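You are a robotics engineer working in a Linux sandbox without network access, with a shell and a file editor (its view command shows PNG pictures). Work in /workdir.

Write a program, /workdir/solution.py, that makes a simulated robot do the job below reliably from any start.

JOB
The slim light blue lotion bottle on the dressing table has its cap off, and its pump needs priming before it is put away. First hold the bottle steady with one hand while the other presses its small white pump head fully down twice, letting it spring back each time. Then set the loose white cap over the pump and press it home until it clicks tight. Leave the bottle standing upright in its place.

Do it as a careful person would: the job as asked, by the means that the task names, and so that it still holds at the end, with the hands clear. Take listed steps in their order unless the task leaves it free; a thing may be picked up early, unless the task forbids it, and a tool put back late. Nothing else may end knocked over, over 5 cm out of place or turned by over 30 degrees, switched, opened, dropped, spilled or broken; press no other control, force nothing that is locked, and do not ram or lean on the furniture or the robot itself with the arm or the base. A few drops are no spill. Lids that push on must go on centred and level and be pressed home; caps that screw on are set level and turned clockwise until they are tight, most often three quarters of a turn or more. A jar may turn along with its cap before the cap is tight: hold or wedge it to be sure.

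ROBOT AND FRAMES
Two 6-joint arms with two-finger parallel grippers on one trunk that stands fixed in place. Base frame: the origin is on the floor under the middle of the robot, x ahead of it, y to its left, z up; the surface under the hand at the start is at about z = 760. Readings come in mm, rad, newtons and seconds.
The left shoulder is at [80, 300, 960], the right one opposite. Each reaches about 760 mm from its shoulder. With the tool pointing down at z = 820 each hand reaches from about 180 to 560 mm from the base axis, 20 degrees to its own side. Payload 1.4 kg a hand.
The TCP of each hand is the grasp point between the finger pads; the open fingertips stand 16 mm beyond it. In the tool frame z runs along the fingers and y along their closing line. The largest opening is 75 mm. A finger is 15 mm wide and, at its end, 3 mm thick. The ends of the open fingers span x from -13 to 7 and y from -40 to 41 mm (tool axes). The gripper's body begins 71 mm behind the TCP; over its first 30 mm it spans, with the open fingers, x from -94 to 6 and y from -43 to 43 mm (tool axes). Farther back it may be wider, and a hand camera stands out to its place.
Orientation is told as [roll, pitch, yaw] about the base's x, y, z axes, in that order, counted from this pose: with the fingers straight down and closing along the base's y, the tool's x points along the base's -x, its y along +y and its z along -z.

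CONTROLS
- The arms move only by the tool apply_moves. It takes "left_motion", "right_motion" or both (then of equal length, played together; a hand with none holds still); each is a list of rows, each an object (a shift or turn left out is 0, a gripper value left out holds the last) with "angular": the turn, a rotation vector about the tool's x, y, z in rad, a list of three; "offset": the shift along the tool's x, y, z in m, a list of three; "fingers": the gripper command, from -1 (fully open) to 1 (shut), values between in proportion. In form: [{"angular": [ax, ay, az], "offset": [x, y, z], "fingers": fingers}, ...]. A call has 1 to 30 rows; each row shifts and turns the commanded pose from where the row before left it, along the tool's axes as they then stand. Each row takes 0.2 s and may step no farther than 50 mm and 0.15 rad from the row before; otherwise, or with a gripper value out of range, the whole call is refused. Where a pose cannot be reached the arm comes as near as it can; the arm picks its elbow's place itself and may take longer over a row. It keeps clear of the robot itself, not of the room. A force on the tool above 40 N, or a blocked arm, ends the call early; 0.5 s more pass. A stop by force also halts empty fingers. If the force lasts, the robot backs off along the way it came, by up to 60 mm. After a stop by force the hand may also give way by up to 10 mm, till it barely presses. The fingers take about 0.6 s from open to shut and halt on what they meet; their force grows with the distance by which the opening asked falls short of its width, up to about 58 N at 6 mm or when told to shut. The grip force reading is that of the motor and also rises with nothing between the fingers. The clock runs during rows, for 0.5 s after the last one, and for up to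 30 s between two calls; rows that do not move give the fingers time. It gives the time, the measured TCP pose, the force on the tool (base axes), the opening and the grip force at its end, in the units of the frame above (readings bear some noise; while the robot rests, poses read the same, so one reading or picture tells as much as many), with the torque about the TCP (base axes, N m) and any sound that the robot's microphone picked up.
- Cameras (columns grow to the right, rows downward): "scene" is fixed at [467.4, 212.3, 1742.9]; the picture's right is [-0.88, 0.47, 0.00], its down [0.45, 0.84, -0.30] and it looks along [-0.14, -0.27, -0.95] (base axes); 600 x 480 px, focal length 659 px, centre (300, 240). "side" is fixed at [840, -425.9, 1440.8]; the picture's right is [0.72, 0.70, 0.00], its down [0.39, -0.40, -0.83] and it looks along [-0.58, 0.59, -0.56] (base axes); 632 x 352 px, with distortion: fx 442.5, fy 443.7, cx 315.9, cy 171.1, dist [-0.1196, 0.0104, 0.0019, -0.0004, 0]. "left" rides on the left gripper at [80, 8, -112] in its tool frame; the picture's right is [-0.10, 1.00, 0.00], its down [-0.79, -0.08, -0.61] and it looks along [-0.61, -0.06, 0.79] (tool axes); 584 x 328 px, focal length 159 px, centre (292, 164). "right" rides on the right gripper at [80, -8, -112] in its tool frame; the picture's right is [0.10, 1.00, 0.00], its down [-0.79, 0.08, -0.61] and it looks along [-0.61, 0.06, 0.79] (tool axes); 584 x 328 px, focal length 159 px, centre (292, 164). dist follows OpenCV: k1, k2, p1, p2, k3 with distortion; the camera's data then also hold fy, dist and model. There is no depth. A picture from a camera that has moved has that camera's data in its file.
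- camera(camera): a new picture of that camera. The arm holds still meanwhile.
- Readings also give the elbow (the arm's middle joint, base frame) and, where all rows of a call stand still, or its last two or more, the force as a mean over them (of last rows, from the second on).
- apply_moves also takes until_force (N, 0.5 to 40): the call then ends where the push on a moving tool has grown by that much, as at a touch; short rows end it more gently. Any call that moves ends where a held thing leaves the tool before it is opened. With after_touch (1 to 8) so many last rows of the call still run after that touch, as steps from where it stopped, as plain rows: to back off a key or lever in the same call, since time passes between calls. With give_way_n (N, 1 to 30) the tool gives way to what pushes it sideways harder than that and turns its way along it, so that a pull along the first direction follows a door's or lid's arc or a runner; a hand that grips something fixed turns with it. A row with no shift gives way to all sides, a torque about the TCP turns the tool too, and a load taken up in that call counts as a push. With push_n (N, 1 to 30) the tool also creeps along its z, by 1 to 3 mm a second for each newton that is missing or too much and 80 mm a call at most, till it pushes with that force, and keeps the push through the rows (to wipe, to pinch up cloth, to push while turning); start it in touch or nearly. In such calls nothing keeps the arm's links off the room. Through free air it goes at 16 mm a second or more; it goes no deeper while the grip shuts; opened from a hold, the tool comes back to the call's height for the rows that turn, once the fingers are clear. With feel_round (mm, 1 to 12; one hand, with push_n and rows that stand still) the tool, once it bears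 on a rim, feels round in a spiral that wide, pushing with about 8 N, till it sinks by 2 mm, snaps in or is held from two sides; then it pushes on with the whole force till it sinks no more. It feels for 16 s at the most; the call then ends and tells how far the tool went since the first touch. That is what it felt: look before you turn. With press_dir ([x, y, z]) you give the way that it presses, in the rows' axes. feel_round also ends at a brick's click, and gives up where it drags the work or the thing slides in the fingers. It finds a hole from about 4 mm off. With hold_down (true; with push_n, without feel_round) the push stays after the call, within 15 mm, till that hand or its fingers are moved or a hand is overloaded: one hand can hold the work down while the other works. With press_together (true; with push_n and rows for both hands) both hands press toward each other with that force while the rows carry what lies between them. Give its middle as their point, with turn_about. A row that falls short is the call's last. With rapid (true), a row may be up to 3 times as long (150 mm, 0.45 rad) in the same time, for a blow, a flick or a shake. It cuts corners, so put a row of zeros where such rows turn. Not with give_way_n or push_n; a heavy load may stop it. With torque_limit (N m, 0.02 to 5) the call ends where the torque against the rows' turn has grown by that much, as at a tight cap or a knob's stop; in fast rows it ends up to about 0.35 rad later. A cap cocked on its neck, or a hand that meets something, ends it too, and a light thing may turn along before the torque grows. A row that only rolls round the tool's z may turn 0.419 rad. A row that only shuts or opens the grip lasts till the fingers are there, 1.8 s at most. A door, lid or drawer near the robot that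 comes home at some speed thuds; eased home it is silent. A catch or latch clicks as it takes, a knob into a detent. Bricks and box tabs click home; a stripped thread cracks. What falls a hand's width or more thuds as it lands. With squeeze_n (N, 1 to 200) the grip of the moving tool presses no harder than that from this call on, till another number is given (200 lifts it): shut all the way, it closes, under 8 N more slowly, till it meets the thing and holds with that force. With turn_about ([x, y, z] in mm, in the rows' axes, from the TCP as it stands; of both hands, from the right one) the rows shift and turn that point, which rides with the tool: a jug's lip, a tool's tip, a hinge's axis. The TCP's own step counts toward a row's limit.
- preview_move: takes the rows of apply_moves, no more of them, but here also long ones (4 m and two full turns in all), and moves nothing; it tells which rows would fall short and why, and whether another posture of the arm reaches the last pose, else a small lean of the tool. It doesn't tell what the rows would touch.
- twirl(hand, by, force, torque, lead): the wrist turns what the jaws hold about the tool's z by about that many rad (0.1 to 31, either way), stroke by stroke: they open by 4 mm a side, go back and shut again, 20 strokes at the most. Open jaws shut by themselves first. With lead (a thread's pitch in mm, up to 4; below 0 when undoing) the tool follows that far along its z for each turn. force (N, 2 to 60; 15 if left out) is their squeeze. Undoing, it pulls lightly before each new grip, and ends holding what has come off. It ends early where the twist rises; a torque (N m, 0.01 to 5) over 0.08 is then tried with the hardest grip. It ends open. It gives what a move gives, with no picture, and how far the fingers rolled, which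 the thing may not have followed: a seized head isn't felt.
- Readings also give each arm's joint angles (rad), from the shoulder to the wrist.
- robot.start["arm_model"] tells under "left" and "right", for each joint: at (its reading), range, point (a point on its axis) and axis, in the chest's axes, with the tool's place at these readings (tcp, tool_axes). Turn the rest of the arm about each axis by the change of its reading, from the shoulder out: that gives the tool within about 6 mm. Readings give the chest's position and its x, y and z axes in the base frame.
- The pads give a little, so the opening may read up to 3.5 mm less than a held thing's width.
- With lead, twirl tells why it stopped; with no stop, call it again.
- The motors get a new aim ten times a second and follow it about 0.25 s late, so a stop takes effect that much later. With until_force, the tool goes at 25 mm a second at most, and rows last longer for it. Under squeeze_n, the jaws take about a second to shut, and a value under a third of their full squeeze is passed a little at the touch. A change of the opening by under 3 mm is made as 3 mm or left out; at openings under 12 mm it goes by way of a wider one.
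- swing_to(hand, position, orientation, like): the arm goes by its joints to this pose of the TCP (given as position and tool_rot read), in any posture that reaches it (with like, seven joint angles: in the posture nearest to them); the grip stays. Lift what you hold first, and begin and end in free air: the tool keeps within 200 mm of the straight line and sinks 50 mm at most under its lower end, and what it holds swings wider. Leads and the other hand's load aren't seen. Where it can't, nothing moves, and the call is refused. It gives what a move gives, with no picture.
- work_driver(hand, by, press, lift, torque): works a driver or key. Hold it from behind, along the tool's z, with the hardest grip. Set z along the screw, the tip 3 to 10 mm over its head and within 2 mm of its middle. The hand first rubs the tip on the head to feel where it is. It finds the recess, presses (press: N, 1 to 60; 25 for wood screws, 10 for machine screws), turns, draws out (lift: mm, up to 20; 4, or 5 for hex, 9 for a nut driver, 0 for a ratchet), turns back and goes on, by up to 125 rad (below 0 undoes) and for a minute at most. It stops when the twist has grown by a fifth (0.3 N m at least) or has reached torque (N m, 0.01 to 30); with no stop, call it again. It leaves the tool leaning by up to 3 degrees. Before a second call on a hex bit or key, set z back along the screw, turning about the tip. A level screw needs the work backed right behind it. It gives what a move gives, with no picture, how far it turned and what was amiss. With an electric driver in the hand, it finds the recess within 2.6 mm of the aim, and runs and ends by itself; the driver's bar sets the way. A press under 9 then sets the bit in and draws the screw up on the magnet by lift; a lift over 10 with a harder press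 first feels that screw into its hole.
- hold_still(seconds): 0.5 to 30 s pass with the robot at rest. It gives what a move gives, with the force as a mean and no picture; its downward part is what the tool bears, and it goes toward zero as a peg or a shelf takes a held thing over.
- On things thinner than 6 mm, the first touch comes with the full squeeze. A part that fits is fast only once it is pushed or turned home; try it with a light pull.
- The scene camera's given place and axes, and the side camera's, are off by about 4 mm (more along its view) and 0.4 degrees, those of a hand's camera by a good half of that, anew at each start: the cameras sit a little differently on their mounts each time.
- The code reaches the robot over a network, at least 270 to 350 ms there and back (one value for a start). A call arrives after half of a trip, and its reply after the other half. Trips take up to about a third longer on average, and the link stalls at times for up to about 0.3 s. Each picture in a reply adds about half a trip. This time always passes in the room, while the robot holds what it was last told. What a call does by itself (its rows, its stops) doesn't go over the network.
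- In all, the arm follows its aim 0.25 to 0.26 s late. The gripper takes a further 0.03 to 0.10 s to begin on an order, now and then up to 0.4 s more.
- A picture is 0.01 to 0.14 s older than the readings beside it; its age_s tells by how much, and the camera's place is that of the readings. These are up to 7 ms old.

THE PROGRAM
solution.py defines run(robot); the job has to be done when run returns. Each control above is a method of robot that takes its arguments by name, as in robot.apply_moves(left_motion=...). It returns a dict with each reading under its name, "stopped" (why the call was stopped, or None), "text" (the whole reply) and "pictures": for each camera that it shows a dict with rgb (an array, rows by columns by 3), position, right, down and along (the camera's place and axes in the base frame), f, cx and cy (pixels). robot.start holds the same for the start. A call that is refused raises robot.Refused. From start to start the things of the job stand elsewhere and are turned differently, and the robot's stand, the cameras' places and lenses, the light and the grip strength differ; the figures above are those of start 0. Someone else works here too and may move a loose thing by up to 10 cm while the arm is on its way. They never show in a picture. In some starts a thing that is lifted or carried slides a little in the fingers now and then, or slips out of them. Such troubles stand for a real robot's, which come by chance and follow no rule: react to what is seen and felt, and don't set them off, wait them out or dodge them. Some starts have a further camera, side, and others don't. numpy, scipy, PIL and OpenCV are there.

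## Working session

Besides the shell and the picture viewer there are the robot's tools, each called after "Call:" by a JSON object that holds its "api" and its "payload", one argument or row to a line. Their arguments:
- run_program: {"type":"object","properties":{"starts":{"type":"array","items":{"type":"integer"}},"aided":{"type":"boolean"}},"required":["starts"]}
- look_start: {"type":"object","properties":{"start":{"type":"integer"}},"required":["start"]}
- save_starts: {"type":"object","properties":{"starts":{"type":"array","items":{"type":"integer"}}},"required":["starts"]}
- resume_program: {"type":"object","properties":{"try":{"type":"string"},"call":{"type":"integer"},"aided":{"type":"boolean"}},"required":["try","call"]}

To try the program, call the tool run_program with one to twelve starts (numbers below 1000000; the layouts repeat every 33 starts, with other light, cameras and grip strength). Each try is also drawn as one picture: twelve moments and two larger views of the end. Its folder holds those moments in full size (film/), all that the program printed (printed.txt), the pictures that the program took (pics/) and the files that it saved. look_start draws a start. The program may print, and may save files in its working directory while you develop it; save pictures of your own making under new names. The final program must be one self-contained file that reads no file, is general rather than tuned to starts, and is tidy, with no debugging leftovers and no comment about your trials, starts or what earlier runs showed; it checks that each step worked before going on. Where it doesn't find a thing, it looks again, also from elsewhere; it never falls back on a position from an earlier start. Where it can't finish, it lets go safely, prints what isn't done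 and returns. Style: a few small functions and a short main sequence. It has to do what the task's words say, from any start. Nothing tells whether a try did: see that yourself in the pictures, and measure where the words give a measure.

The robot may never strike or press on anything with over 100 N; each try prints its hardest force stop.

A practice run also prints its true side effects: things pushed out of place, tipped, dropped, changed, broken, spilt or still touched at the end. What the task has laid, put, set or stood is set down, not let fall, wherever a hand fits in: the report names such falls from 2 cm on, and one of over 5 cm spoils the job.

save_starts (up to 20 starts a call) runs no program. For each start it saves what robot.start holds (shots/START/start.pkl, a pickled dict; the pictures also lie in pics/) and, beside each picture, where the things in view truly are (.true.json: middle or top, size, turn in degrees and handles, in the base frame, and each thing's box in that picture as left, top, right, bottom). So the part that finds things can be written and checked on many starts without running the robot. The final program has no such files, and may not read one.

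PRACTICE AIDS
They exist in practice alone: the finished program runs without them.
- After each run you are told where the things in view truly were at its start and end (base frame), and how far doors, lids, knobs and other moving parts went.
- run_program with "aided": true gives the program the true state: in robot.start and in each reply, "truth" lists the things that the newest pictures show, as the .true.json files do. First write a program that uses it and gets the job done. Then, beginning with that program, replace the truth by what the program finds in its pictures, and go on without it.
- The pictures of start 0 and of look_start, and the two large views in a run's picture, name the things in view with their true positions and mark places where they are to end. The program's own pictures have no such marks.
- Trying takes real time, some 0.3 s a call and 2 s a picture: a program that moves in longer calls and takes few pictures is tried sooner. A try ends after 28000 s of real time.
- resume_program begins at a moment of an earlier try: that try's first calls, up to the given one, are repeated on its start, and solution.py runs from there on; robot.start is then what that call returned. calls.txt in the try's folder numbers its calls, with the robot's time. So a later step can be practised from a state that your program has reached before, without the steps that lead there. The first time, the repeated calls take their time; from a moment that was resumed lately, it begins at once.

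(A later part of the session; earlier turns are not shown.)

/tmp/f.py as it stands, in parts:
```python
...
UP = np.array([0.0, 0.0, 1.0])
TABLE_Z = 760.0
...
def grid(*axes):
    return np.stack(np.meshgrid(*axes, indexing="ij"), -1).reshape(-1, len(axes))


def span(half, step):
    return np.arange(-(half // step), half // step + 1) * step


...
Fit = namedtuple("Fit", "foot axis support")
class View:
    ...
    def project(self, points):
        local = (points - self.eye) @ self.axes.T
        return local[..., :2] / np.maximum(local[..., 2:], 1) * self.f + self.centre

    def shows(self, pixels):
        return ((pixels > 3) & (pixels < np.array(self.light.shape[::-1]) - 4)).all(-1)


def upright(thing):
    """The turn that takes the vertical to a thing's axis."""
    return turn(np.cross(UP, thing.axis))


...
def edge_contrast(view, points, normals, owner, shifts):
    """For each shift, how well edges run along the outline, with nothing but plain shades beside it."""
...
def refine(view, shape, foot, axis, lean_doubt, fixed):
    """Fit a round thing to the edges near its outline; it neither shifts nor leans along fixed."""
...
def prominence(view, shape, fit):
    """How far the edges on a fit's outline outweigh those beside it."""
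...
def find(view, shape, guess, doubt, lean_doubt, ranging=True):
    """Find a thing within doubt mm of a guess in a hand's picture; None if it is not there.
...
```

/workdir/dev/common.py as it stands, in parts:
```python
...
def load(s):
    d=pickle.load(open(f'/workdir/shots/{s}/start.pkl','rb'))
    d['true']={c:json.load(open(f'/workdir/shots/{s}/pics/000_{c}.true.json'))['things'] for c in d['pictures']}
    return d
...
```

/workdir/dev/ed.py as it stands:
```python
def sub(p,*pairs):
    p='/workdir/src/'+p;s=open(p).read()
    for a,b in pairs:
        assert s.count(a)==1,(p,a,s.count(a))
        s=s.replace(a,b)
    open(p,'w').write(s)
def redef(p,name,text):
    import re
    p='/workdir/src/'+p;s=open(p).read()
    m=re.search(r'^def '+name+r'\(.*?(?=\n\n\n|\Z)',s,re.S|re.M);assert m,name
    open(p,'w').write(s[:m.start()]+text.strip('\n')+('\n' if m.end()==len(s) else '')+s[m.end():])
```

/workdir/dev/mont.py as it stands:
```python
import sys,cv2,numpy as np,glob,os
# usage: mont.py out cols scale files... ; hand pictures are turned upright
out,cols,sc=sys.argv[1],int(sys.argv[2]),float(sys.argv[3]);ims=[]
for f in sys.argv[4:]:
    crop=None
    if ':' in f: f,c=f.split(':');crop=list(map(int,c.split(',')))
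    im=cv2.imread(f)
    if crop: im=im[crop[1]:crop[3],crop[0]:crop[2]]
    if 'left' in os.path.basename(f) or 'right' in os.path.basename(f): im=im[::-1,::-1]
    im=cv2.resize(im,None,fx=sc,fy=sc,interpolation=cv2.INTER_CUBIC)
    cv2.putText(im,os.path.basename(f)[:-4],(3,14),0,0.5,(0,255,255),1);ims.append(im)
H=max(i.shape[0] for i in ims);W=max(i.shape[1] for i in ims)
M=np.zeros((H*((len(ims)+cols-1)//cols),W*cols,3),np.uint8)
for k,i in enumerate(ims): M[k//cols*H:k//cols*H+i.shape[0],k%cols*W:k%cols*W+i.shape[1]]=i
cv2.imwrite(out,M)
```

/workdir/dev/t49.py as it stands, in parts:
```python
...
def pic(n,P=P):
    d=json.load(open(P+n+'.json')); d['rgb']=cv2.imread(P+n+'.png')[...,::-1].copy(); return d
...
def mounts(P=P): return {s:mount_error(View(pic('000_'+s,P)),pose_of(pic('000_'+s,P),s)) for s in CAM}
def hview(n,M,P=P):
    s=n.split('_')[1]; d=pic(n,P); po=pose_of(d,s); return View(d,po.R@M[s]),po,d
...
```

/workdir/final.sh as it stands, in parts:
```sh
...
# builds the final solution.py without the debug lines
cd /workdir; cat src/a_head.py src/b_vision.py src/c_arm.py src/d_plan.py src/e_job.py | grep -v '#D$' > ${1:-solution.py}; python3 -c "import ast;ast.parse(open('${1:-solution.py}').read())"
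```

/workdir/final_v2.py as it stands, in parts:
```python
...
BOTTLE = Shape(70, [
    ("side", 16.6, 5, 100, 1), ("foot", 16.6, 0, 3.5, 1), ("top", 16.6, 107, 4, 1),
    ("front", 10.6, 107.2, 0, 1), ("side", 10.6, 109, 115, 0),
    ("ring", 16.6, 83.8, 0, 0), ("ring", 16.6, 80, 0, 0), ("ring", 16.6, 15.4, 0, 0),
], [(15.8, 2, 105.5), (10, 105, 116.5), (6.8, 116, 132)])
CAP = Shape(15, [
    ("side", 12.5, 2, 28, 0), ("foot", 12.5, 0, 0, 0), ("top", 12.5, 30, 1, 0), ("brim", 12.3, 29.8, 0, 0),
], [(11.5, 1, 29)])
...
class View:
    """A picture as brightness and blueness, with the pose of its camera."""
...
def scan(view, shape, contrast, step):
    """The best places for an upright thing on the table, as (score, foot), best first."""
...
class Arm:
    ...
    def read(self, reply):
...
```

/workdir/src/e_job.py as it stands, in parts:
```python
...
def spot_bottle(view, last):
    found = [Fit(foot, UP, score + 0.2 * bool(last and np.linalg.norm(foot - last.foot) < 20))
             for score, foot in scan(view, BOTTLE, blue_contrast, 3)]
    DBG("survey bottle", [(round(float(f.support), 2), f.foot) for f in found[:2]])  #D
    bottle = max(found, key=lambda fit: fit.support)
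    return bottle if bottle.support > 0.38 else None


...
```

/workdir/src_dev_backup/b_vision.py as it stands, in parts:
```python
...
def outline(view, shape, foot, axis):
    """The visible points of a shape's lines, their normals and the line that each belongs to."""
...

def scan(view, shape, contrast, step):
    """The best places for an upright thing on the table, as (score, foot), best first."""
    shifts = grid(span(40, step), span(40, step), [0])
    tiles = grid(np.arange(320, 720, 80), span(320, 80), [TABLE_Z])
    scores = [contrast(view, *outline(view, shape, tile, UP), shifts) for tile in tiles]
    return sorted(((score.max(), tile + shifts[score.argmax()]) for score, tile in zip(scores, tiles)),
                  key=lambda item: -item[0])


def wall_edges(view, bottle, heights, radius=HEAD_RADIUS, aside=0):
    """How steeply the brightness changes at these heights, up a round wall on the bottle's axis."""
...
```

View /workdir/runs/054_start330000/pics/006_scene.png

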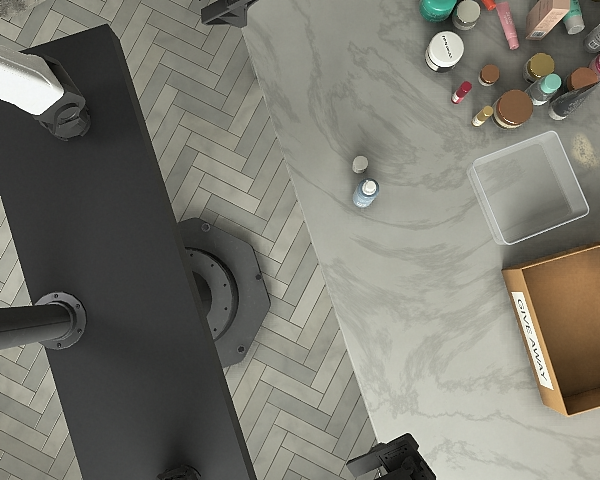

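```bash
cd /workdir && cat dev/t49.py; cat runs/054_start330000/calls.txt | head -30; ls runs/054_start330000; ls shots | head -100 | tr '\n' ' '
```

```text
import sys,json,glob,os,pickle,numpy as np,cv2
np.set_printoptions(precision=1,suppress=True,linewidth=200)
exec(open(os.environ.get('SRC','/workdir/final_v1.py')).read())
P='/workdir/runs/047_start726016/pics/'
def pic(n,P=P):
    d=json.load(open(P+n+'.json')); d['rgb']=cv2.imread(P+n+'.png')[...,::-1].copy(); return d
CAM={'left':(np.array([80,8,-112.]),np.array([[-0.10,1,0],[-0.79,-0.08,-0.61],[-0.61,-0.06,0.79]])),'right':(np.array([80,-8,-112.]),np.array([[0.10,1,0],[-0.79,0.08,-0.61],[-0.61,0.06,0.79]]))}
def pose_of(d,side):
    off,A=CAM[side]; W=np.array([d['right'],d['down'],d['along']]); U,_,Vt=np.linalg.svd(W.T@A); R=U@Vt
    return Pose(np.array(d['position'])-R@off,R)
def mounts(P=P): return {s:mount_error(View(pic('000_'+s,P)),pose_of(pic('000_'+s,P),s)) for s in CAM}
def hview(n,M,P=P):
    s=n.split('_')[1]; d=pic(n,P); po=pose_of(d,s); return View(d,po.R@M[s]),po,d
if __name__=='__main__':
    M=mounts(); print(M)
    last=None
    for f in sorted(glob.glob(P+'*scene.png'),key=lambda f:int(os.path.basename(f).split('_')[0])):
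        n=os.path.basename(f)[:-4]; last=spot_bottle(View(pic(n)),last); print(n,last.foot[:2],end='; ')
1 1.4 s apply_moves
2 3.4 s apply_moves
3 4.9 s apply_moves
4 6.9 s apply_moves
5 7.2 s camera
6 12.3 s apply_moves
7 12.6 s camera
8 15.3 s apply_moves
9 20.0 s apply_moves
10 20.3 s camera
11 22.9 s apply_moves
12 25.4 s camera
13 30.3 s apply_moves
14 30.6 s camera
15 33.2 s apply_moves
16 37.8 s apply_moves
17 38.2 s camera
18 40.8 s apply_moves
19 43.5 s camera
20 48.4 s apply_moves
21 48.7 s camera
22 51.3 s apply_moves
23 56.0 s apply_moves
24 56.3 s camera
25 58.9 s apply_moves
26 61.5 s camera
27 66.3 s apply_moves
28 66.6 s camera
29 69.2 s apply_moves
30 73.9 s apply_moves
calls.txt
film
film.png
pics
printed.txt
solution.py
0 1 10 11 12 13 14 15 16 17 18 19 2 20 21 22 23 24 25 26 27 28 29 3 30 31 32 33 34 35 36 37 38 39 4 5 6 7 8 9 
```

```bash
cd /workdir && cat > dev/t60.py <<'E'
import os
os.environ['SRC']='/workdir/final_v2.py'
exec(open('/workdir/dev/t49.py').read().split("if __name__")[0])
P='/workdir/runs/054_start330000/pics/'
M=mounts(P)
for n in ['006_scene','015_scene','024_scene','078_scene','009_left','013_right','017_left','022_right']:
    v=View(pic(n,P)) if 'scene' in n else hview(n,M,P)[0]
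    b=scan(v,BOTTLE,blue_contrast,3)[:3]
    c=scan(v,CAP,edge_contrast,1.5)[:4]
    print(n,'B',[(round(s,2),f[:2]) for s,f in b]); print('    C',[(round(s,2),f[:2]) for s,f in c])
E
python3 dev/t60.py; python3 dev/mont.py /tmp/m.png 2 1.5 runs/054_start330000/pics/009_left.png runs/054_start330000/pics/013_right.png; python3 dev/mont.py /tmp/m2.png 2 6 runs/054_start330000/pics/006_scene.png:320,135,410,225 runs/054_start330000/pics/078_scene.png:320,135,410,225; cat shots/0/pics/*scene.true.json | head -50
```

```text
006_scene B [(np.float64(0.66), array([483.,  41.])), (np.float64(0.58), array([483.,  39.])), (np.float64(0.06), array([679.,  21.]))]
    C [(np.float64(0.68), array([496.5,  51.5])), (np.float64(0.47), array([299. ,  13.5])), (np.float64(0.43), array([478.5,  36. ])), (np.float64(0.42), array([297.5, -98. ]))]
015_scene B [(np.float64(0.67), array([483.,  41.])), (np.float64(0.57), array([483.,  39.])), (np.float64(0.06), array([679.,  21.]))]
    C [(np.float64(0.67), array([496.5,  51.5])), (np.float64(0.45), array([299. ,  13.5])), (np.float64(0.44), array([297.5, -98. ])), (np.float64(0.43), array([478.5,  36. ]))]
024_scene B [(np.float64(0.66), array([483.,  41.])), (np.float64(0.58), array([483.,  39.])), (np.float64(0.06), array([679.,  21.]))]
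    C [(np.float64(0.68), array([496.5,  51.5])), (np.float64(0.45), array([299. ,  13.5])), (np.float64(0.43), array([297.5, -98. ])), (np.float64(0.43), array([478.5,  36. ]))]
078_scene B [(np.float64(0.67), array([483.,  41.])), (np.float64(0.58), array([483.,  39.])), (np.float64(0.06), array([679.,  21.]))]
    C [(np.float64(0.68), array([496.5,  96.5])), (np.float64(0.46), array([299.,  12.])), (np.float64(0.45), array([297.5, -98. ])), (np.float64(0.43), array([478.5,  36. ]))]
009_left B [(np.float64(0.57), array([480.,  62.])), (np.float64(0.33), array([507.,  39.])), (np.float64(0.24), array([521.,  30.]))]
    C [(np.float64(0.45), array([513. ,  45.5])), (np.float64(0.43), array([569. ,   4.5])), (np.float64(0.4), array([ 670., -157.])), (np.float64(0.34), array([527. ,  66.5]))]
013_right B [(np.float64(0.58), array([501.,  77.])), (np.float64(0.33), array([471.,  36.])), (np.float64(0.24), array([521., 104.]))]
    C [(np.float64(0.48), array([557., 145.])), (np.float64(0.47), array([507. ,  81.5])), (np.float64(0.38), array([527., 107.])), (np.float64(0.34), array([679., 308.]))]
017_left B [(np.float64(0.56), array([480.,  62.])), (np.float64(0.32), array([507.,  39.])), (np.float64(0.23), array([521.,  27.]))]
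    C [(np.float64(0.44), array([510. ,  48.5])), (np.float64(0.44), array([570.5,   3. ])), (np.float64(0.4), array([619. , -48.5])), (np.float64(0.38), array([ 671.5, -160. ]))]
022_right B [(np.float64(0.58), array([501.,  77.])), (np.float64(0.33), array([471.,  36.])), (np.float64(0.24), array([536., 130.]))]
    C [(np.float64(0.46), array([507. ,  81.5])), (np.float64(0.46), array([557. , 146.5])), (np.float64(0.34), array([620.5, 229.5])), (np.float64(0.33), array([679., 314.]))]
{"time_s": 0.0, "things": [{"name": "face lotion bottle", "centre": [477.0, 45.0, 818.0], "size": [34.0, 34.0, 116.0], "yaw": -167.0, "tilt": 0, "foot_top_z": [760.0, 876.0], "box": [220, 327, 250, 362]}, {"name": "face lotion bottle pump", "centre": [477.0, 45.0, 886.0], "handles": [[477.0, 45.0, 893.0]], "moves": "slides", "axis": [0.0, 0.0, -1.0], "now": -0.0, "shut_open": [0.0, 4.0], "box": [225, 330, 237, 343]}, {"name": "face lotion bottle cap", "centre": [490.0, 100.0, 775.0], "size": [25.0, 25.0, 30.0], "yaw": -90.0, "tilt": 0, "foot_top_z": [760.0, 790.0], "box": [238, 377, 257, 397]}, {"name": "expired clay mask jar lid", "centre": [690.0, 240.0, 798.0], "size": [58.0, 58.0, 15.0], "yaw": -90.0, "tilt": 0, "foot_top_z": [791.0, 806.0]}, {"name": "honey cream jar lid", "centre": [675.0, 415.0, 797.0], "size": [62.0, 62.0, 12.0], "yaw": -75.0, "tilt": 0, "foot_top_z": [791.0, 803.0]}, {"name": "expired clay mask jar", "centre": [690.0, 240.0, 781.0], "size": [58.0, 57.0, 42.0], "yaw": -90.0, "tilt": 0, "foot_top_z": [760.0, 802.0]}, {"name": "honey cream jar", "centre": [675.0, 415.0, 780.0], "size": [62.0, 61.0, 40.0], "yaw": -75.0, "tilt": 0, "foot_top_z": [760.0, 799.0]}, {"name": "aloe cream jar lid", "centre": [710.0, 330.0, 803.0], "size": [58.0, 58.0, 19.0], "yaw": -15.0,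 "tilt": 0, "foot_top_z": [794.0, 813.0]}, {"name": "aloe cream jar", "centre": [710.0, 330.0, 782.0], "size": [58.0, 57.0, 44.0], "yaw": -15.0, "tilt": 0, "foot_top_z": [760.0, 804.0]}, {"name": "lip balm stick cap", "centre": [690.0, 160.0, 816.0], "size": [17.0, 17.0, 27.0], "yaw": -90.0, "tilt": 0, "foot_top_z": [802.0, 829.0]}, {"name": "lip balm stick", "centre": [690.0, 160.0, 792.0], "size": [17.0, 17.0, 64.0], "yaw": -90.0, "tilt": 0, "foot_top_z": [760.0, 824.0]}, {"name": "shea butter jar lid", "centre": [728.0, 389.0, 795.0], "size": [44.0, 44.0, 12.0], "yaw": -16.0, "tilt": 0, "foot_top_z": [789.0, 801.0]}, {"name": "shea butter jar", "centre": [728.0, 389.0, 779.0], "size": [44.0, 43.0, 37.0], "yaw": -16.0, "tilt": 0, "foot_top_z": [760.0, 797.0]}, {"name": "give-away box", "centre": [750.0, -270.0, 805.0], "size": [240.0, 180.0, 90.0], "yaw": -92.0, "tilt": 0, "foot_top_z": [760.0, 850.0], "box": [0, 147, 73, 331]}, {"name": "enzyme mask jar lid", "centre": [752.0, 294.0, 783.0], "size": [44.0, 44.0, 14.0], "yaw": 5.0, "tilt": 0, "foot_top_z": [776.0, 790.0]}, {"name": "lip balm stick cap", "centre": [710.0, 110.0, 816.0], "size": [17.0, 17.0, 27.0], "yaw": -70.0, "tilt": 0, "foot_top_z": [802.0, 829.0], "box": [92, 463, 111, 477]}]}
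```

View /tmp/m.png

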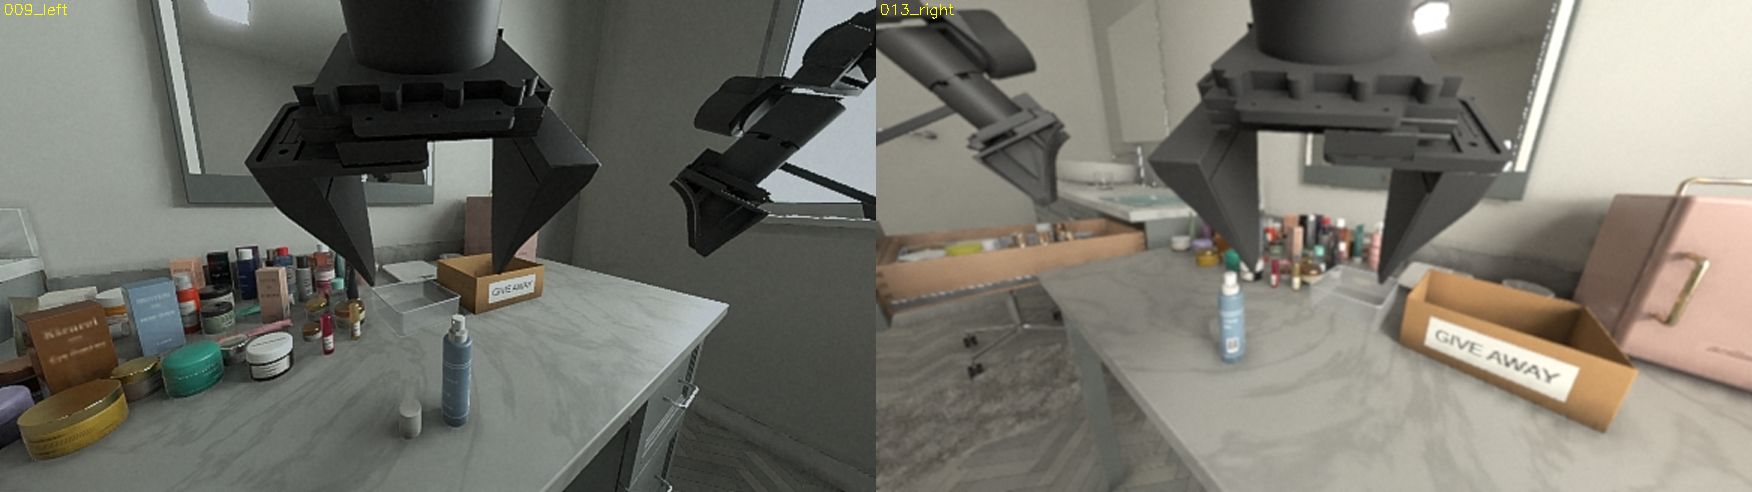

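View /tmp/m2.png

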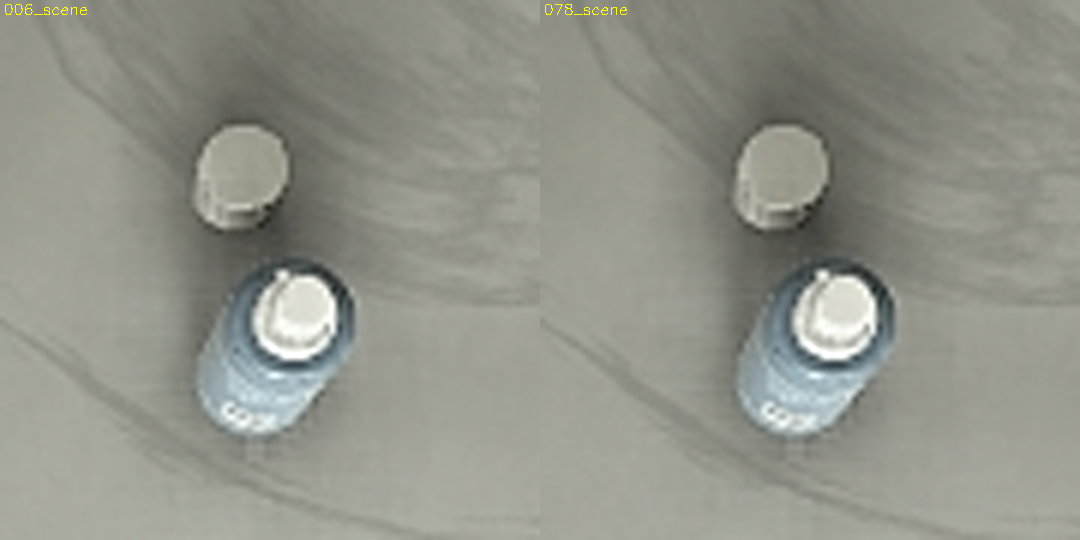

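```bash
cd /workdir && cat dev/ed.py && cat final.sh mk.sh && python3 - <<'E'
exec(open('/workdir/dev/ed.py').read())
redef('b_vision.py','scan','''def scan(view, shape, contrast, step):
    """The likely places for an upright thing on the table, as (score, foot), best first."""
    steps = span(40, step)
    shifts, found = grid(steps, steps, [0]), []
    for tile in grid(np.arange(320, 720, 80), span(320, 80), [TABLE_Z]):
        scores = contrast(view, *outline(view, shape, tile, UP), shifts)
        peaks = (scores > 0.15) & (scores == ndimage.maximum_filter(scores.reshape(len(steps), -1), 9).ravel())
        found += zip(scores[peaks], tile + shifts[peaks])
    return sorted(found, key=lambda item: -item[0])
''')
E
grep -n "def spot_bottle" -A 30 src/e_job.py; nproc
```

```text
def sub(p,*pairs):
    p='/workdir/src/'+p;s=open(p).read()
    for a,b in pairs:
        assert s.count(a)==1,(p,a,s.count(a))
        s=s.replace(a,b)
    open(p,'w').write(s)
def redef(p,name,text):
    import re
    p='/workdir/src/'+p;s=open(p).read()
    m=re.search(r'^def '+name+r'\(.*?(?=\n\n\n|\Z)',s,re.S|re.M);assert m,name
    open(p,'w').write(s[:m.start()]+text.strip('\n')+('\n' if m.end()==len(s) else '')+s[m.end():])
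#!/bin/bash
# builds the final solution.py without the debug lines
cd /workdir; cat src/a_head.py src/b_vision.py src/c_arm.py src/d_plan.py src/e_job.py | grep -v '#D$' > ${1:-solution.py}; python3 -c "import ast;ast.parse(open('${1:-solution.py}').read())"
#!/bin/bash
# usage: mk.sh files... (after head, vision, arm)
cd /workdir; cat src/a_head.py dev/dbg.py src/b_vision.py src/c_arm.py "$@" > solution.py; python3 -c "import ast;ast.parse(open('solution.py').read())"
63:def spot_bottle(view, last):
64-    found = [Fit(foot, UP, score + 0.2 * bool(last and np.linalg.norm(foot - last.foot) < 20))
65-             for score, foot in scan(view, BOTTLE, blue_contrast, 3)]
66-    DBG("survey bottle", [(round(float(f.support), 2), f.foot) for f in found[:2]])  #D
67-    bottle = max(found, key=lambda fit: fit.support)
68-    return bottle if bottle.support > 0.38 else None
69-
70-
71-def spot_cap(view, bottle):
72-    covered = view.project(bottle.foot + np.arange(0, 140, 10)[:, None] * UP)
73-    for score, foot in scan(view, CAP, edge_contrast, 1.5):
74-        apart = np.linalg.norm(covered - view.project(foot + 20 * UP), axis=1).min()
75-        if score > 0.55 and apart / view.f * np.linalg.norm(foot - view.eye) > 20:
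76-            DBG("survey cap", round(score, 2), foot)  #D
77-            return Fit(foot, UP, score)
78-    return None
79-
80-
81-def survey(job, need_cap):
82-    """Find the bottle, and with it the cap if that stands on the table."""
83-    for view in overviews(job):
84-        bottle = spot_bottle(view, job.bottle)
85-        cap = bottle and spot_cap(view, bottle)
86-        if bottle and (cap or not need_cap):
87-            job.bottle, job.cap = bottle, cap
88-            return
89-    raise Trouble("the bottle or its cap is not to be seen")
90-
91-
92-def sight(view, shape, guess, doubt, ranging=True):
93-    lean_doubt = 0.015 + doubt / 900 if shape is BOTTLE else 0.002
2
```

```bash
cd /workdir && python3 - <<'E'
exec(open('/workdir/dev/ed.py').read())
sub('e_job.py',('''    bottle = max(found, key=lambda fit: fit.support)
    return bottle if bottle.support > 0.38 else None
''','''    return max((fit for fit in found if fit.support > 0.38), key=lambda fit: fit.support, default=None)
'''))
E
./final.sh /tmp/v3.py; cat > dev/t61.py <<'E'
import os,time
os.environ['SRC']='/tmp/v3.py'
exec(open('/workdir/dev/t49.py').read().split("if __name__")[0])
from multiprocessing import Pool
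cv2.setNumThreads(1)
def one(P):
    out=[];last=None
    fs=sorted(glob.glob(P+'*scene.png'),key=lambda f:int(os.path.basename(f).split('_')[0]))[1:]
    for f in fs[:7]:
        n=os.path.basename(f)[:-4]; v=View(pic(n,P)); b=spot_bottle(v,last); last=b or last
        if not b: out.append((n,None,None)); continue
        covered=v.project(b.foot+np.arange(0,140,10)[:,None]*UP)
        c=[]
        for s,foot in scan(v,CAP,edge_contrast,1.5)[:12]:
            ap=np.linalg.norm(covered-v.project(foot+20*UP),axis=1).min()/v.f*np.linalg.norm(foot-v.eye)
            c.append((float(s),foot[:2],float(ap)))
        out.append((n,b,c))
    return P,out
if __name__=='__main__':
    Ps=sorted(p+'/pics/' for p in glob.glob('/workdir/runs/04[6-9]_*')+glob.glob('/workdir/runs/054_*')+glob.glob('/workdir/runs/04[0-5]_*'))
    print(len(Ps))
    with Pool(2) as pool: R=pool.map(one,Ps,1)
    pickle.dump([(P,[(n,None if b is None else (b.foot,b.support),c) for n,b,c in o]) for P,o in R],open('/tmp/t61.pkl','wb'))
E
time OMP_NUM_THREADS=1 python3 dev/t61.py
```

```text
63
real	4m40.035s
user	8m35.153s
sys	0m34.438s
```

```bash
cd /workdir && python3 - <<'E'
import pickle,numpy as np
np.set_printoptions(precision=0,suppress=True)
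R=pickle.load(open('/tmp/t61.pkl','rb'))
for P,o in R:
    s=P.split('/')[-3]+' '
    for n,b,c in o:
        if b is None: s+=f'| {n[:3]} NOBOTTLE'; continue
        ok=[x for x in c if x[2]>20]
        a=ok[0] if ok else (0,0,0); a2=ok[1] if len(ok)>1 else (0,0,0)
        s+=f'| b{b[1]:.2f} c{a[0]:.2f}/{a[2]:.0f}'+(f' ({a2[0]:.2f})' if a[0]>.55 else '')
    print(s)
E
```

```text
040_start212 | b0.57 c0.69/70 (0.43)| b0.75 c0.70/78 (0.44)| b0.57 c0.44/242| b0.60 c0.44/253| b0.60 c0.44/237
040_start213 | b0.64 c0.77/63 (0.52)| b0.75 c0.78/67 (0.50)| b0.66 c0.43/245| b0.61 c0.42/249| b0.61 c0.43/28
040_start214 | b0.63 c0.72/51 (0.48)| b0.70 c0.73/50 (0.45)| b0.76 c0.48/302| b0.74 c0.46/303| b0.74 c0.46/214
040_start215 | b0.67 c0.80/89 (0.47)| b0.80 c0.79/93 (0.48)| b0.76 c0.47/198| b0.77 c0.46/198| b0.77 c0.47/198
040_start216 | b0.56 c0.71/156 (0.44)| b0.75 c0.71/161 (0.42)| b0.66 c0.43/103| b0.67 c0.43/98| b0.67 c0.43/100
040_start217 | b0.72 c0.69/70 (0.42)| b0.92 c0.69/64 (0.43)| b0.86 c0.45/285| b0.87 c0.41/283| b0.87 c0.43/338
040_start218 | b0.62 c0.65/45 (0.45)| b0.75 c0.65/45 (0.47)| b0.76 c0.65/100 (0.41)| b0.67 c0.43/171| b0.66 c0.40/146| b0.67 c0.41/170
040_start219 | b0.56 c0.82/188 (0.48)| b0.75 c0.82/189 (0.48)| b0.64 c0.45/479| b0.61 c0.46/194| b0.61 c0.46/202
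040_start220 | b0.65 c0.72/51 (0.40)| b0.79 c0.71/57 (0.41)| b0.71 c0.40/121| b0.76 c0.39/214| b0.76 c0.39/195
040_start221 | b0.65 c0.67/70 (0.38)| b0.76 c0.67/75 (0.39)| b0.60 c0.38/177| b0.63 c0.38/177| b0.63 c0.37/20
040_start222 | b0.66 c0.68/40 (0.46)| b0.79 c0.66/44 (0.42)| b0.76 c0.45/388| b0.75 c0.44/191| b0.75 c0.43/191
040_start223 | b0.64 c0.80/68 (0.50)| b0.78 c0.80/69 (0.50)| b0.71 c0.50/138| b0.73 c0.49/136| b0.73 c0.49/136| b0.74 c0.48/136
041_start224 | b0.52 c0.64/145 (0.54)| b0.60 c0.64/150 (0.50)| b0.54 c0.53/31| b0.56 c0.50/31
041_start225 | b0.46 c0.57/119 (0.54)| b0.58 c0.57/119 (0.51)| b0.52 c0.38/448| b0.52 c0.37/318
041_start226 | b0.49 c0.73/182 (0.45)| b0.65 c0.73/190 (0.44)| b0.60 c0.36/58| b0.59 c0.38/55
041_start227 | b0.44 c0.74/140 (0.53)| b0.44 c0.73/136 (0.44)| b0.42 c0.47/104| b0.43 c0.47/104
041_start228 | b0.49 c0.61/194 (0.40)| b0.64 c0.61/194 (0.41)| b0.63 c0.41/195| b0.63 c0.44/299
041_start229 | b0.62 c0.66/137 (0.43)| b0.80 c0.65/139 (0.43)| b0.74 c0.45/295| b0.73 c0.42/291
041_start230 | b0.61 c0.64/105 (0.39)| b0.74 c0.65/103 (0.40)| b0.72 c0.40/240| b0.70 c0.38/232| b0.70 c0.40/236
041_start231 | b0.62 c0.70/52 (0.41)| b0.73 c0.69/51 (0.40)| b0.70 c0.40/275| b0.71 c0.39/190
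041_start232 | b0.65 c0.76/48 (0.44)| b0.80 c0.76/48 (0.43)| b0.75 c0.43/144| b0.76 c0.42/161
041_start233 | b0.50 c0.60/211 (0.43)| b0.70 c0.59/212 (0.42)| b0.65 c0.43/583| b0.66 c0.43/583
041_start234 | b0.57 c0.71/127 (0.45)| b0.74 c0.69/125 (0.45)| b0.68 c0.45/172| b0.66 c0.46/172
041_start235 | b0.63 c0.71/232 (0.44)| b0.80 c0.70/235 (0.43)| b0.72 c0.44/133| b0.73 c0.43/133
042_start230 | b0.50 c0.36/236
043_start230 
044_start230 
045_start495005 | b0.60 c0.81/49 (0.51)| b0.80 c0.81/50 (0.50)| b0.77 c0.51/324| b0.76 c0.50/278| b0.76 c0.49/275
045_start495006 | b0.64 c0.82/76 (0.44)| b0.82 c0.82/72 (0.45)| b0.78 c0.42/258| b0.78 c0.45/284
045_start495007 | b0.73 c0.75/112 (0.41)| b0.88 c0.76/112 (0.42)| b0.66 c0.40/282| b0.87 c0.41/296| b0.84 c0.43/293
045_start495008 | b0.56 c0.81/94 (0.45)| b0.69 c0.80/98 (0.45)| b0.58 c0.45/284| b0.59 c0.45/282
045_start495009 | b0.61 c0.67/93 (0.44)| b0.82 c0.66/94 (0.43)| b0.81 c0.41/238| b0.78 c0.40/235
045_start495010 | b0.61 c0.67/85 (0.42)| b0.75 c0.67/85 (0.43)| b0.72 c0.44/210| b0.74 c0.44/227
045_start495011 | b0.55 c0.68/206 (0.46)| b0.74 c0.67/205 (0.45)| b0.70 c0.43/210| b0.71 c0.43/205
045_start495012 | b0.57 c0.72/131 (0.43)| b0.65 c0.72/127 (0.42)| b0.60 c0.37/194| b0.62 c0.38/193
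045_start495013 | b0.61 c0.67/120 (0.44)| b0.81 c0.67/120 (0.45)| b0.79 c0.45/289| b0.80 c0.46/289
045_start495014 | b0.61 c0.66/67 (0.50)| b0.79 c0.70/74 (0.47)| b0.70 c0.50/199| b0.67 c0.49/157
045_start495015 | b0.51 c0.65/69 (0.39)| b0.64 c0.64/70 (0.39)| b0.55 c0.36/291| b0.54 c0.40/388
046_start495007 
047_start726016 | b0.56 c0.63/49 (0.44)| b0.70 c0.64/43 (0.44)| b0.68 c0.64/43 (0.43)| b0.68 c0.43/287| b0.68 c0.44/254| b0.66 c0.44/295| b0.66 c0.43/295
047_start726017 | b0.59 c0.65/117 (0.44)| b0.70 c0.63/117 (0.44)| b0.71 c0.42/264| b0.70 c0.43/255
047_start726018 | b0.63 c0.70/158 (0.46)| b0.75 c0.71/164 (0.45)| b0.66 c0.47/89| b0.66 c0.47/86
047_start726019 | b0.52 c0.68/68 (0.45)| b0.61 c0.68/63 (0.45)| b0.61 c0.42/31| b0.60 c0.43/268
047_start726020 | b0.68 c0.74/47 (0.45)| b0.79 c0.74/49 (0.45)| b0.76 c0.44/143| b0.74 c0.45/142
047_start726021 | b0.47 c0.67/182 (0.41)| b0.57 c0.66/184 (0.43)| b0.58 c0.43/301| b0.55 c0.44/301
047_start726022 | b0.64 c0.69/53 (0.43)| b0.80 c0.69/58 (0.44)| b0.70 c0.48/20| b0.68 c0.48/21
047_start726023 | b0.66 c0.69/60 (0.51)| b0.74 c0.70/63 (0.51)| b0.58 c0.46/168| b0.58 c0.48/167
047_start726024 | b0.57 c0.70/68 (0.43)| b0.71 c0.70/69 (0.44)| b0.64 c0.44/146| b0.64 c0.44/146| b0.62 c0.44/146
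047_start726025 | b0.61 c0.64/44 (0.41)| b0.82 c0.65/47 (0.41)| b0.78 c0.42/262| b0.77 c0.41/362
048_start726016 | b0.56 c0.63/49 (0.44)| b0.69 c0.64/43 (0.44)| b0.68 c0.44/287| b0.66 c0.44/285| b0.66 c0.43/252
049_start726016 
054_start330000 | b0.66 c0.66/44 (0.47)| b0.87 c0.67/44 (0.45)| b0.86 c0.67/44 (0.45)| b0.86 c0.67/44 (0.46)| b0.86 c0.67/44 (0.45)| b0.86 c0.66/44 (0.47)| b0.86 c0.67/44 (0.45)
054_start330003 | b0.57 c0.70/122 (0.42)| b0.73 c0.69/126 (0.41)| b0.71 c0.42/468| b0.73 c0.41/470
054_start330005 | b0.59 c0.69/48 (0.52)| b0.81 c0.69/47 (0.51)| b0.62 c0.53/285| b0.79 c0.51/278| b0.77 c0.51/277
054_start330007 | b0.70 c0.74/114 (0.41)| b0.84 c0.73/111 (0.42)| b0.85 c0.41/255| b0.83 c0.42/336
054_start330011 | b0.51 c0.63/200 (0.46)| b0.64 c0.63/203 (0.45)| b0.64 c0.46/221| b0.61 c0.45/221
054_start330015 | b0.51 c0.79/69 (0.43)| b0.45 c0.80/69 (0.44)| b0.52 c0.45/218| b0.55 c0.45/188
054_start330016 | b0.55 c0.68/53 (0.42)| b0.69 c0.68/46 (0.42)| b0.67 c0.41/230| b0.64 c0.42/230
054_start330019 | b0.71 c0.69/65 (0.45)| b0.86 c0.69/62 (0.46)| b0.86 c0.47/270| b0.84 c0.46/268
054_start330024 | b0.60 c0.70/72 (0.39)| b0.76 c0.68/80 (0.40)| b0.75 c0.39/184| b0.77 c0.40/142
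054_start330027 | b0.73 c0.74/109 (0.59)| b0.92 c0.74/109 (0.58)| b0.88 c0.38/333| b0.88 c0.38/333
054_start330029 | b0.55 c0.63/139 (0.42)| b0.68 c0.64/139 (0.43)| b0.67 c0.64/139 (0.44)| b0.57 c0.43/116| b0.59 c0.42/116
054_start330032 | b0.61 c0.65/115 (0.53)| b0.79 c0.66/110 (0.52)| b0.74 c0.44/293| b0.71 c0.42/294
```

```bash
cd /workdir && cat > dev/t62.py <<'E'
import os
os.environ['SRC']='/tmp/v3.py'
exec(open('/workdir/dev/t49.py').read().split("if __name__")[0])
P='/workdir/runs/054_start330000/pics/'
M=mounts(P)
for n in ['009_left','017_left']:
    v=hview(n,M,P)[0]
    b=spot_bottle(v,None); print(b)
    f=find(v,BOTTLE,b,40,0.06); print(f.foot,f.axis*100,f.support)
    c=scan(v,CAP,edge_contrast,1.5)[:12]
    print([(round(float(s),2),f_[:2]) for s,f_ in c])
    g=f._replace(foot=f.foot+upright(f)@np.array([13,55,0]))
    sh=grid(span(30,1),span(30,1),[0])@upright(f).T
    sc=edge_contrast(v,*outline(v,CAP,g.foot,g.axis),sh); print(sc.max(),sh[sc.argmax()])
    cc=find(v,CAP,g,25,0.002); print(cc)
    im=cv2.resize(pic(n,P)['rgb'][...,::-1],None,fx=8,fy=8,interpolation=cv2.INTER_CUBIC)
    for p in v.project(outline(v,CAP,g.foot+sh[sc.argmax()],g.axis)[0]): cv2.circle(im,tuple(int(round(x)) for x in (p+.5)*8-.5),1,(0,0,255),-1)
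    cv2.imwrite('/tmp/o.png',im[230*8:310*8,240*8:340*8])
E
python3 dev/t62.py; grep -l "" runs/*/pics/*left.json | wc -l
```

```text
Fit(foot=array([480.,  62., 760.]), axis=array([0., 0., 1.]), support=np.float64(0.5687940481937293))
[485.1  62.3 754.1] [-1.9 -7.  99.7] 0.8446969696969697
[(0.45, array([513. ,  45.5])), (0.43, array([569. ,   4.5])), (0.43, array([534.5,  28.5])), (0.4, array([ 670., -157.])), (0.39, array([498., 116.])), (0.38, array([481.5,  66.5])), (0.38, array([489.,  62.])), (0.34, array([527. ,  66.5])), (0.33, array([493.5,  89. ])), (0.33, array([ 653.5, -303.5])), (0.32, array([ 655. , -143.5])), (0.31, array([ 665.5, -194.5]))]
0.43804358961093387 [ 1.  -1.  -0.1]
Fit(foot=array([500.4, 115.9, 757.7]), axis=array([-0. , -0.1,  1. ]), support=np.float64(0.8157894736842105))
Fit(foot=array([480.,  62., 760.]), axis=array([0., 0., 1.]), support=np.float64(0.5610797757452184))
[484.7  62.5 755.3] [-2.7 -6.8 99.7] 0.8409090909090909
[(0.44, array([510. ,  48.5])), (0.44, array([570.5,   3. ])), (0.4, array([480. ,  66.5])), (0.4, array([619. , -48.5])), (0.38, array([490.5,  60.5])), (0.38, array([ 671.5, -160. ])), (0.37, array([ 679. , -167.5])), (0.37, array([498. , 114.5])), (0.36, array([537.5,  25.5])), (0.34, array([525.5,  66.5])), (0.32, array([ 677.5, -207. ])), (0.32, array([543.5,  53. ]))]
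0.4109607339828594 [ 2.  -2.  -0.1]
Fit(foot=array([501.1, 115.4, 757.3]), axis=array([-0. , -0.1,  1. ]), support=np.float64(0.8421052631578947))
6589
```

View /tmp/o.png

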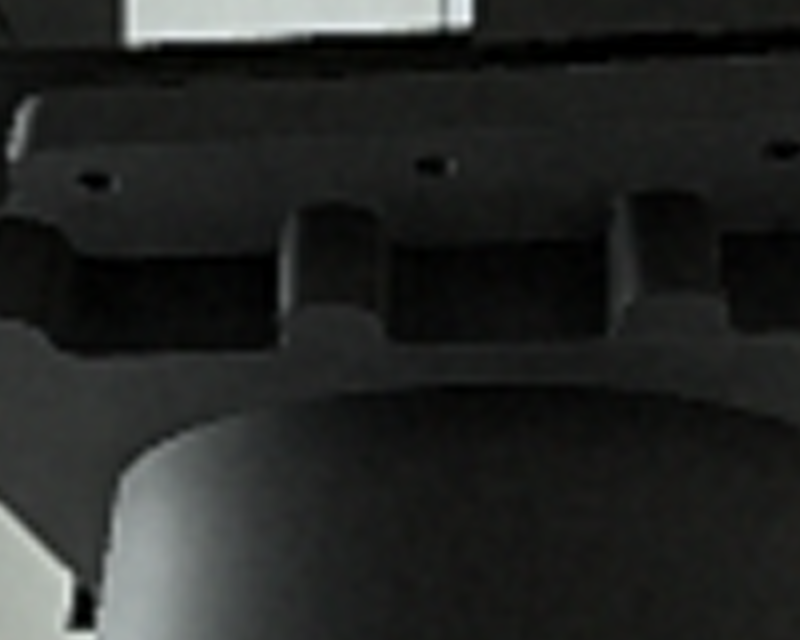

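```bash
cd /workdir && cat > dev/t63.py <<'E'
import os,time
os.environ['SRC']='/tmp/v3.py'
exec(open('/workdir/dev/t49.py').read().split("if __name__")[0])
from multiprocessing import Pool
cv2.setNumThreads(1)
R=pickle.load(open('/tmp/t61.pkl','rb'))
def scan2(view,b,step=1.5):
    steps=span(40,step); Rm=upright(b)
    shifts,found=grid(steps,steps,[0])@Rm.T,[]
    for t in grid(span(240,80),span(320,80),[0]):
        tile=b.foot+Rm@t
        if not view.shows(view.project(tile+shifts[::50])).any(): continue
        scores=edge_contrast(view,*outline(view,CAP,tile,b.axis),shifts)
        peaks=(scores>0.15)&(scores==ndimage.maximum_filter(scores.reshape(len(steps),-1),9).ravel())
        found+=zip(scores[peaks],tile+shifts[peaks])
    return sorted(found,key=lambda i:-i[0])
def one(item):
    P,o=item; out=[]
    if not o or o[0][1] is None: return out
    n0,b0,c0=o[0]; ok=[x for x in c0 if x[2]>20]
    if not ok or ok[0][0]<0.55: return out
    rel=np.r_[ok[0][1]-b0[0][:2],0]
    M=mounts(P)
    for side in ('left','right'):
        fs=sorted(glob.glob(P+f'*_{side}.png'),key=lambda f:int(os.path.basename(f).split('_')[0]))[1:2]
        for f in fs:
            n=os.path.basename(f)[:-4]; v=hview(n,M,P)[0]
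            b=find(v,BOTTLE,Fit(b0[0],UP,1),40,0.06)
            if b is None: continue
            true=b.foot+upright(b)@rel
            covered=v.project(b.foot+np.arange(0,140,10)[:,None]*b.axis)
            def apart(foot): return np.linalg.norm(covered-v.project(foot+20*b.axis),axis=1).min()/v.f*np.linalg.norm(foot-v.eye)
            cands=[]
            for s,foot in scan2(v,b):
                if apart(foot)<20: continue
                fit=refine(v,CAP,foot,b.axis,0.002,np.zeros(3))
                fit2=refine(v,CAP,foot,b.axis,0.002,b.axis)
                cands.append((s,fit.support,prominence(v,CAP,fit),np.linalg.norm(fit.foot-foot),fit2.support,prominence(v,CAP,fit2),np.linalg.norm(foot-true),apart(foot),*((foot-b.foot)@upright(b))[:2]))
                if len(cands)>=25: break
            out.append((P,n,rel,bool(v.shows(v.project(true+np.array([[0,0,-12],[0,0,40]]))).all()),apart(true),np.array(cands)))
    return out
if __name__=='__main__':
    with Pool(2) as pool: Q=sum(pool.map(one,R,1),[])
    pickle.dump(Q,open('/tmp/t63.pkl','wb'))
E
time OMP_NUM_THREADS=1 python3 dev/t63.py; python3 - <<'E'
import pickle,numpy as np
np.set_printoptions(precision=2,suppress=True,linewidth=200)
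Q=pickle.load(open('/tmp/t63.pkl','rb'))
for P,n,rel,shown,ap,c in Q[::2]:
    t=c[c[:,6]<18]; f=c[c[:,6]>=25]
    print(P.split('/')[-3][9:],n,int(shown),int(ap),'T',t[0,:7] if len(t) else None,'F',f[0,:6])
E
```

```text
212 011_left 1 66 T [0.51 0.86 0.73 1.34 0.84 0.73 2.12] F [ 0.43  0.58  0.57 20.17  0.45  0.56]
213 011_left 1 68 T [0.62 0.84 0.81 1.17 0.83 0.81 3.35] F [ 0.35  0.54  0.53 65.77  0.49  0.5 ]
214 016_left 1 52 T [0.55 0.88 0.76 2.18 0.88 0.76 2.12] F [ 0.36  0.51  0.57 19.66  0.46  0.52]
215 011_left 0 122 T [0.54 0.92 0.77 2.93 0.92 0.76 6.04] F [ 0.33  0.51  0.59 48.6   0.37  0.55]
216 011_left 0 245 T None F [ 0.37  0.67  0.65 18.74  0.63  0.64]
217 017_left 1 86 T [0.48 0.74 0.69 0.74 0.72 0.69 1.5 ] F [ 0.43  0.71  0.57 79.23  0.58  0.51]
218 012_left 1 67 T [0.54 0.91 0.83 6.63 0.88 0.81 5.41] F [ 0.35  0.68  0.61 24.76  0.39  0.46]
219 012_left 0 312 T None F [ 0.33  0.63  0.56 14.04  0.54  0.55]
220 011_left 1 94 T [0.48 0.87 0.75 6.19 0.76 0.73 4.5 ] F [0.38 0.47 0.54 9.89 0.57 0.53]
221 016_left 1 90 T [0.57 0.95 0.85 1.23 0.95 0.85 4.24] F [0.37 0.53 0.55 7.52 0.53 0.55]
222 011_left 1 80 T [0.49 0.89 0.82 1.22 0.91 0.82 2.92] F [ 0.38  0.49  0.59 71.73  0.37  0.52]
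223 012_left 1 107 T [0.51 0.87 0.8  0.92 0.87 0.8  4.5 ] F [ 0.35  0.57  0.53 13.07  0.54  0.52]
224 012_left 1 219 T [0.49 0.9  0.79 1.2  0.9  0.78 3.35] F [0.38 0.54 0.44 1.   0.53 0.44]
225 017_left 0 154 T None F [ 0.42  0.57  0.61 38.02  0.54  0.51]
226 012_left 0 276 T None F [ 0.3   0.38  0.48 13.74  0.41  0.49]
227 012_left 0 229 T [0.23 0.58 0.52 8.51 0.61 0.53 9.01] F [ 0.36  0.46  0.4  17.5   0.46  0.43]
228 012_left 0 607 T None F [ 0.34  0.54  0.42 20.72  0.54  0.4 ]
229 012_left 0 225 T [0.51 0.93 0.75 3.68 0.93 0.74 4.61] F [ 0.41  0.59  0.58 19.6   0.57  0.54]
230 012_left 0 165 T [0.41 0.93 0.69 2.   0.93 0.68 6.71] F [ 0.41  0.61  0.5  11.46  0.58  0.48]
231 017_left 1 58 T [0.57 0.91 0.77 1.84 0.87 0.76 1.8 ] F [ 0.41  0.66  0.5  27.02  0.66  0.52]
232 012_left 1 89 T [0.54 0.89 0.82 1.92 0.89 0.81 2.  ] F [ 0.35  0.57  0.53 11.43  0.53  0.5 ]
233 012_left 0 621 T None F [ 0.35  0.58  0.49 27.98  0.41  0.53]
234 012_left 0 147 T None F [ 0.37  0.72  0.58 91.77  0.67  0.43]
235 012_left 0 766 T None F [ 0.33  0.57  0.51 98.06  0.47  0.47]
495005 017_left 1 67 T [0.52 0.95 0.85 1.22 0.95 0.85 1.41] F [ 0.35  0.51  0.57 24.02  0.51  0.51]
495006 017_left 1 73 T [0.48 0.72 0.69 3.16 0.74 0.68 3.35] F [0.37 0.55 0.45 9.03 0.47 0.45]
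495007 017_left 0 153 T [0.33 0.82 0.68 3.05 0.87 0.7  3.04] F [ 0.45  0.7   0.66 16.89  0.43  0.52]
495008 012_left 1 121 T [0.62 0.84 0.81 0.76 0.8  0.81 4.74] F [ 0.48  0.66  0.58 53.73  0.3   0.51]
495009 012_left 1 126 T [0.66 0.95 0.86 0.25 0.95 0.87 8.94] F [0.39 0.43 0.42 7.83 0.35 0.4 ]
495010 017_left 0 86 T [0.26 0.53 0.55 5.32 0.53 0.56 1.5 ] F [ 0.34  0.39  0.48 28.95  0.39  0.48]
495011 011_left 0 591 T None F [ 0.35  0.54  0.54 24.3   0.41  0.55]
495012 016_left 0 218 T None F [  0.42   0.63   0.53 171.76   0.49   0.41]
495013 017_left 0 151 T None F [ 0.5   0.74  0.66 32.98  0.58  0.6 ]
495014 012_left 1 61 T [0.48 0.83 0.73 3.09 0.79 0.71 3.81] F [0.34 0.57 0.55 3.52 0.54 0.55]
495015 012_left 1 69 T [0.6  0.83 0.77 0.78 0.84 0.77 1.58] F [ 0.34  0.63  0.43 15.87  0.62  0.44]
726016 016_left 1 53 T [0.49 0.76 0.74 7.09 0.71 0.71 0.  ] F [ 0.42  0.72  0.57 49.43  0.47  0.64]
726017 011_left 0 142 T None F [ 0.36  0.57  0.56 33.69  0.47  0.51]
726018 011_left 0 230 T None F [0.36 0.62 0.49 4.59 0.58 0.5 ]
726019 016_left 1 83 T [0.48 0.83 0.7  5.66 0.87 0.68 2.  ] F [ 0.36  0.62  0.64 54.14  0.46  0.41]
726020 011_left 1 72 T [0.54 0.8  0.78 4.58 0.78 0.77 4.74] F [0.39 0.54 0.53 5.81 0.54 0.52]
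726021 016_left 0 301 T None F [ 0.38  0.7   0.53 98.22  0.74  0.38]
726022 011_left 1 99 T [0.48 0.92 0.8  5.   0.92 0.8  3.35] F [0.38 0.39 0.54 5.88 0.42 0.54]
726023 016_left 1 93 T [0.49 0.87 0.8  2.05 0.87 0.8  6.18] F [ 0.35  0.63  0.51 20.79  0.59  0.52]
726024 011_left 1 80 T [0.56 0.92 0.78 1.97 0.91 0.78 6.26] F [0.34 0.58 0.56 8.23 0.55 0.55]
726025 011_left 1 105 T [0.61 0.96 0.86 1.72 0.96 0.86 4.74] F [0.37 0.51 0.46 3.77 0.45 0.46]
726016 016_left 1 54 T [ 0.48  0.79  0.71 11.48  0.63  0.66  0.  ] F [ 0.44  0.66  0.55 78.59  0.42  0.61]
330000 009_left 1 66 T [0.41 0.82 0.72 0.82 0.83 0.72 2.92] F [  0.38   0.61   0.55 128.63   0.83   0.34]
330003 012_left 0 143 T None F [0.35 0.42 0.55 5.74 0.45 0.55]
330005 017_left 1 66 T [0.5  0.91 0.82 4.25 0.89 0.81 1.12] F [0.43 0.54 0.49 3.19 0.61 0.53]
330007 017_left 0 160 T None F [ 0.4   0.71  0.55 27.16  0.57  0.51]
330011 012_left 0 501 T None F [ 0.36  0.54  0.59 50.82  0.55  0.58]
330015 012_left 1 71 T [0.57 0.84 0.75 1.21 0.87 0.75 1.58] F [ 0.35  0.45  0.53 18.46  0.45  0.52]
330016 017_left 1 61 T [0.55 0.86 0.78 0.73 0.86 0.78 3.35] F [ 0.39  0.51  0.54 74.13  0.51  0.46]
330019 017_left 1 84 T [0.51 0.87 0.78 3.11 0.88 0.76 3.5 ] F [ 0.36  0.7   0.6  54.95  0.51  0.49]
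330024 012_left 1 80 T [0.53 0.75 0.74 3.17 0.84 0.74 5.  ] F [0.33 0.51 0.52 1.32 0.51 0.52]
330027 017_left 0 141 T [0.34 0.87 0.68 3.49 0.76 0.63 3.  ] F [ 0.36  0.57  0.56 51.12  0.32  0.46]
330029 012_left 0 204 T [0.33 0.76 0.58 6.88 0.76 0.57 3.35] F [ 0.37  0.5   0.48 13.59  0.5   0.49]
330032 017_left 0 143 T None F [ 0.39  0.54  0.57 74.49  0.61  0.48]
real	3m0.930s
user	5m29.267s
sys	0m22.200s
```

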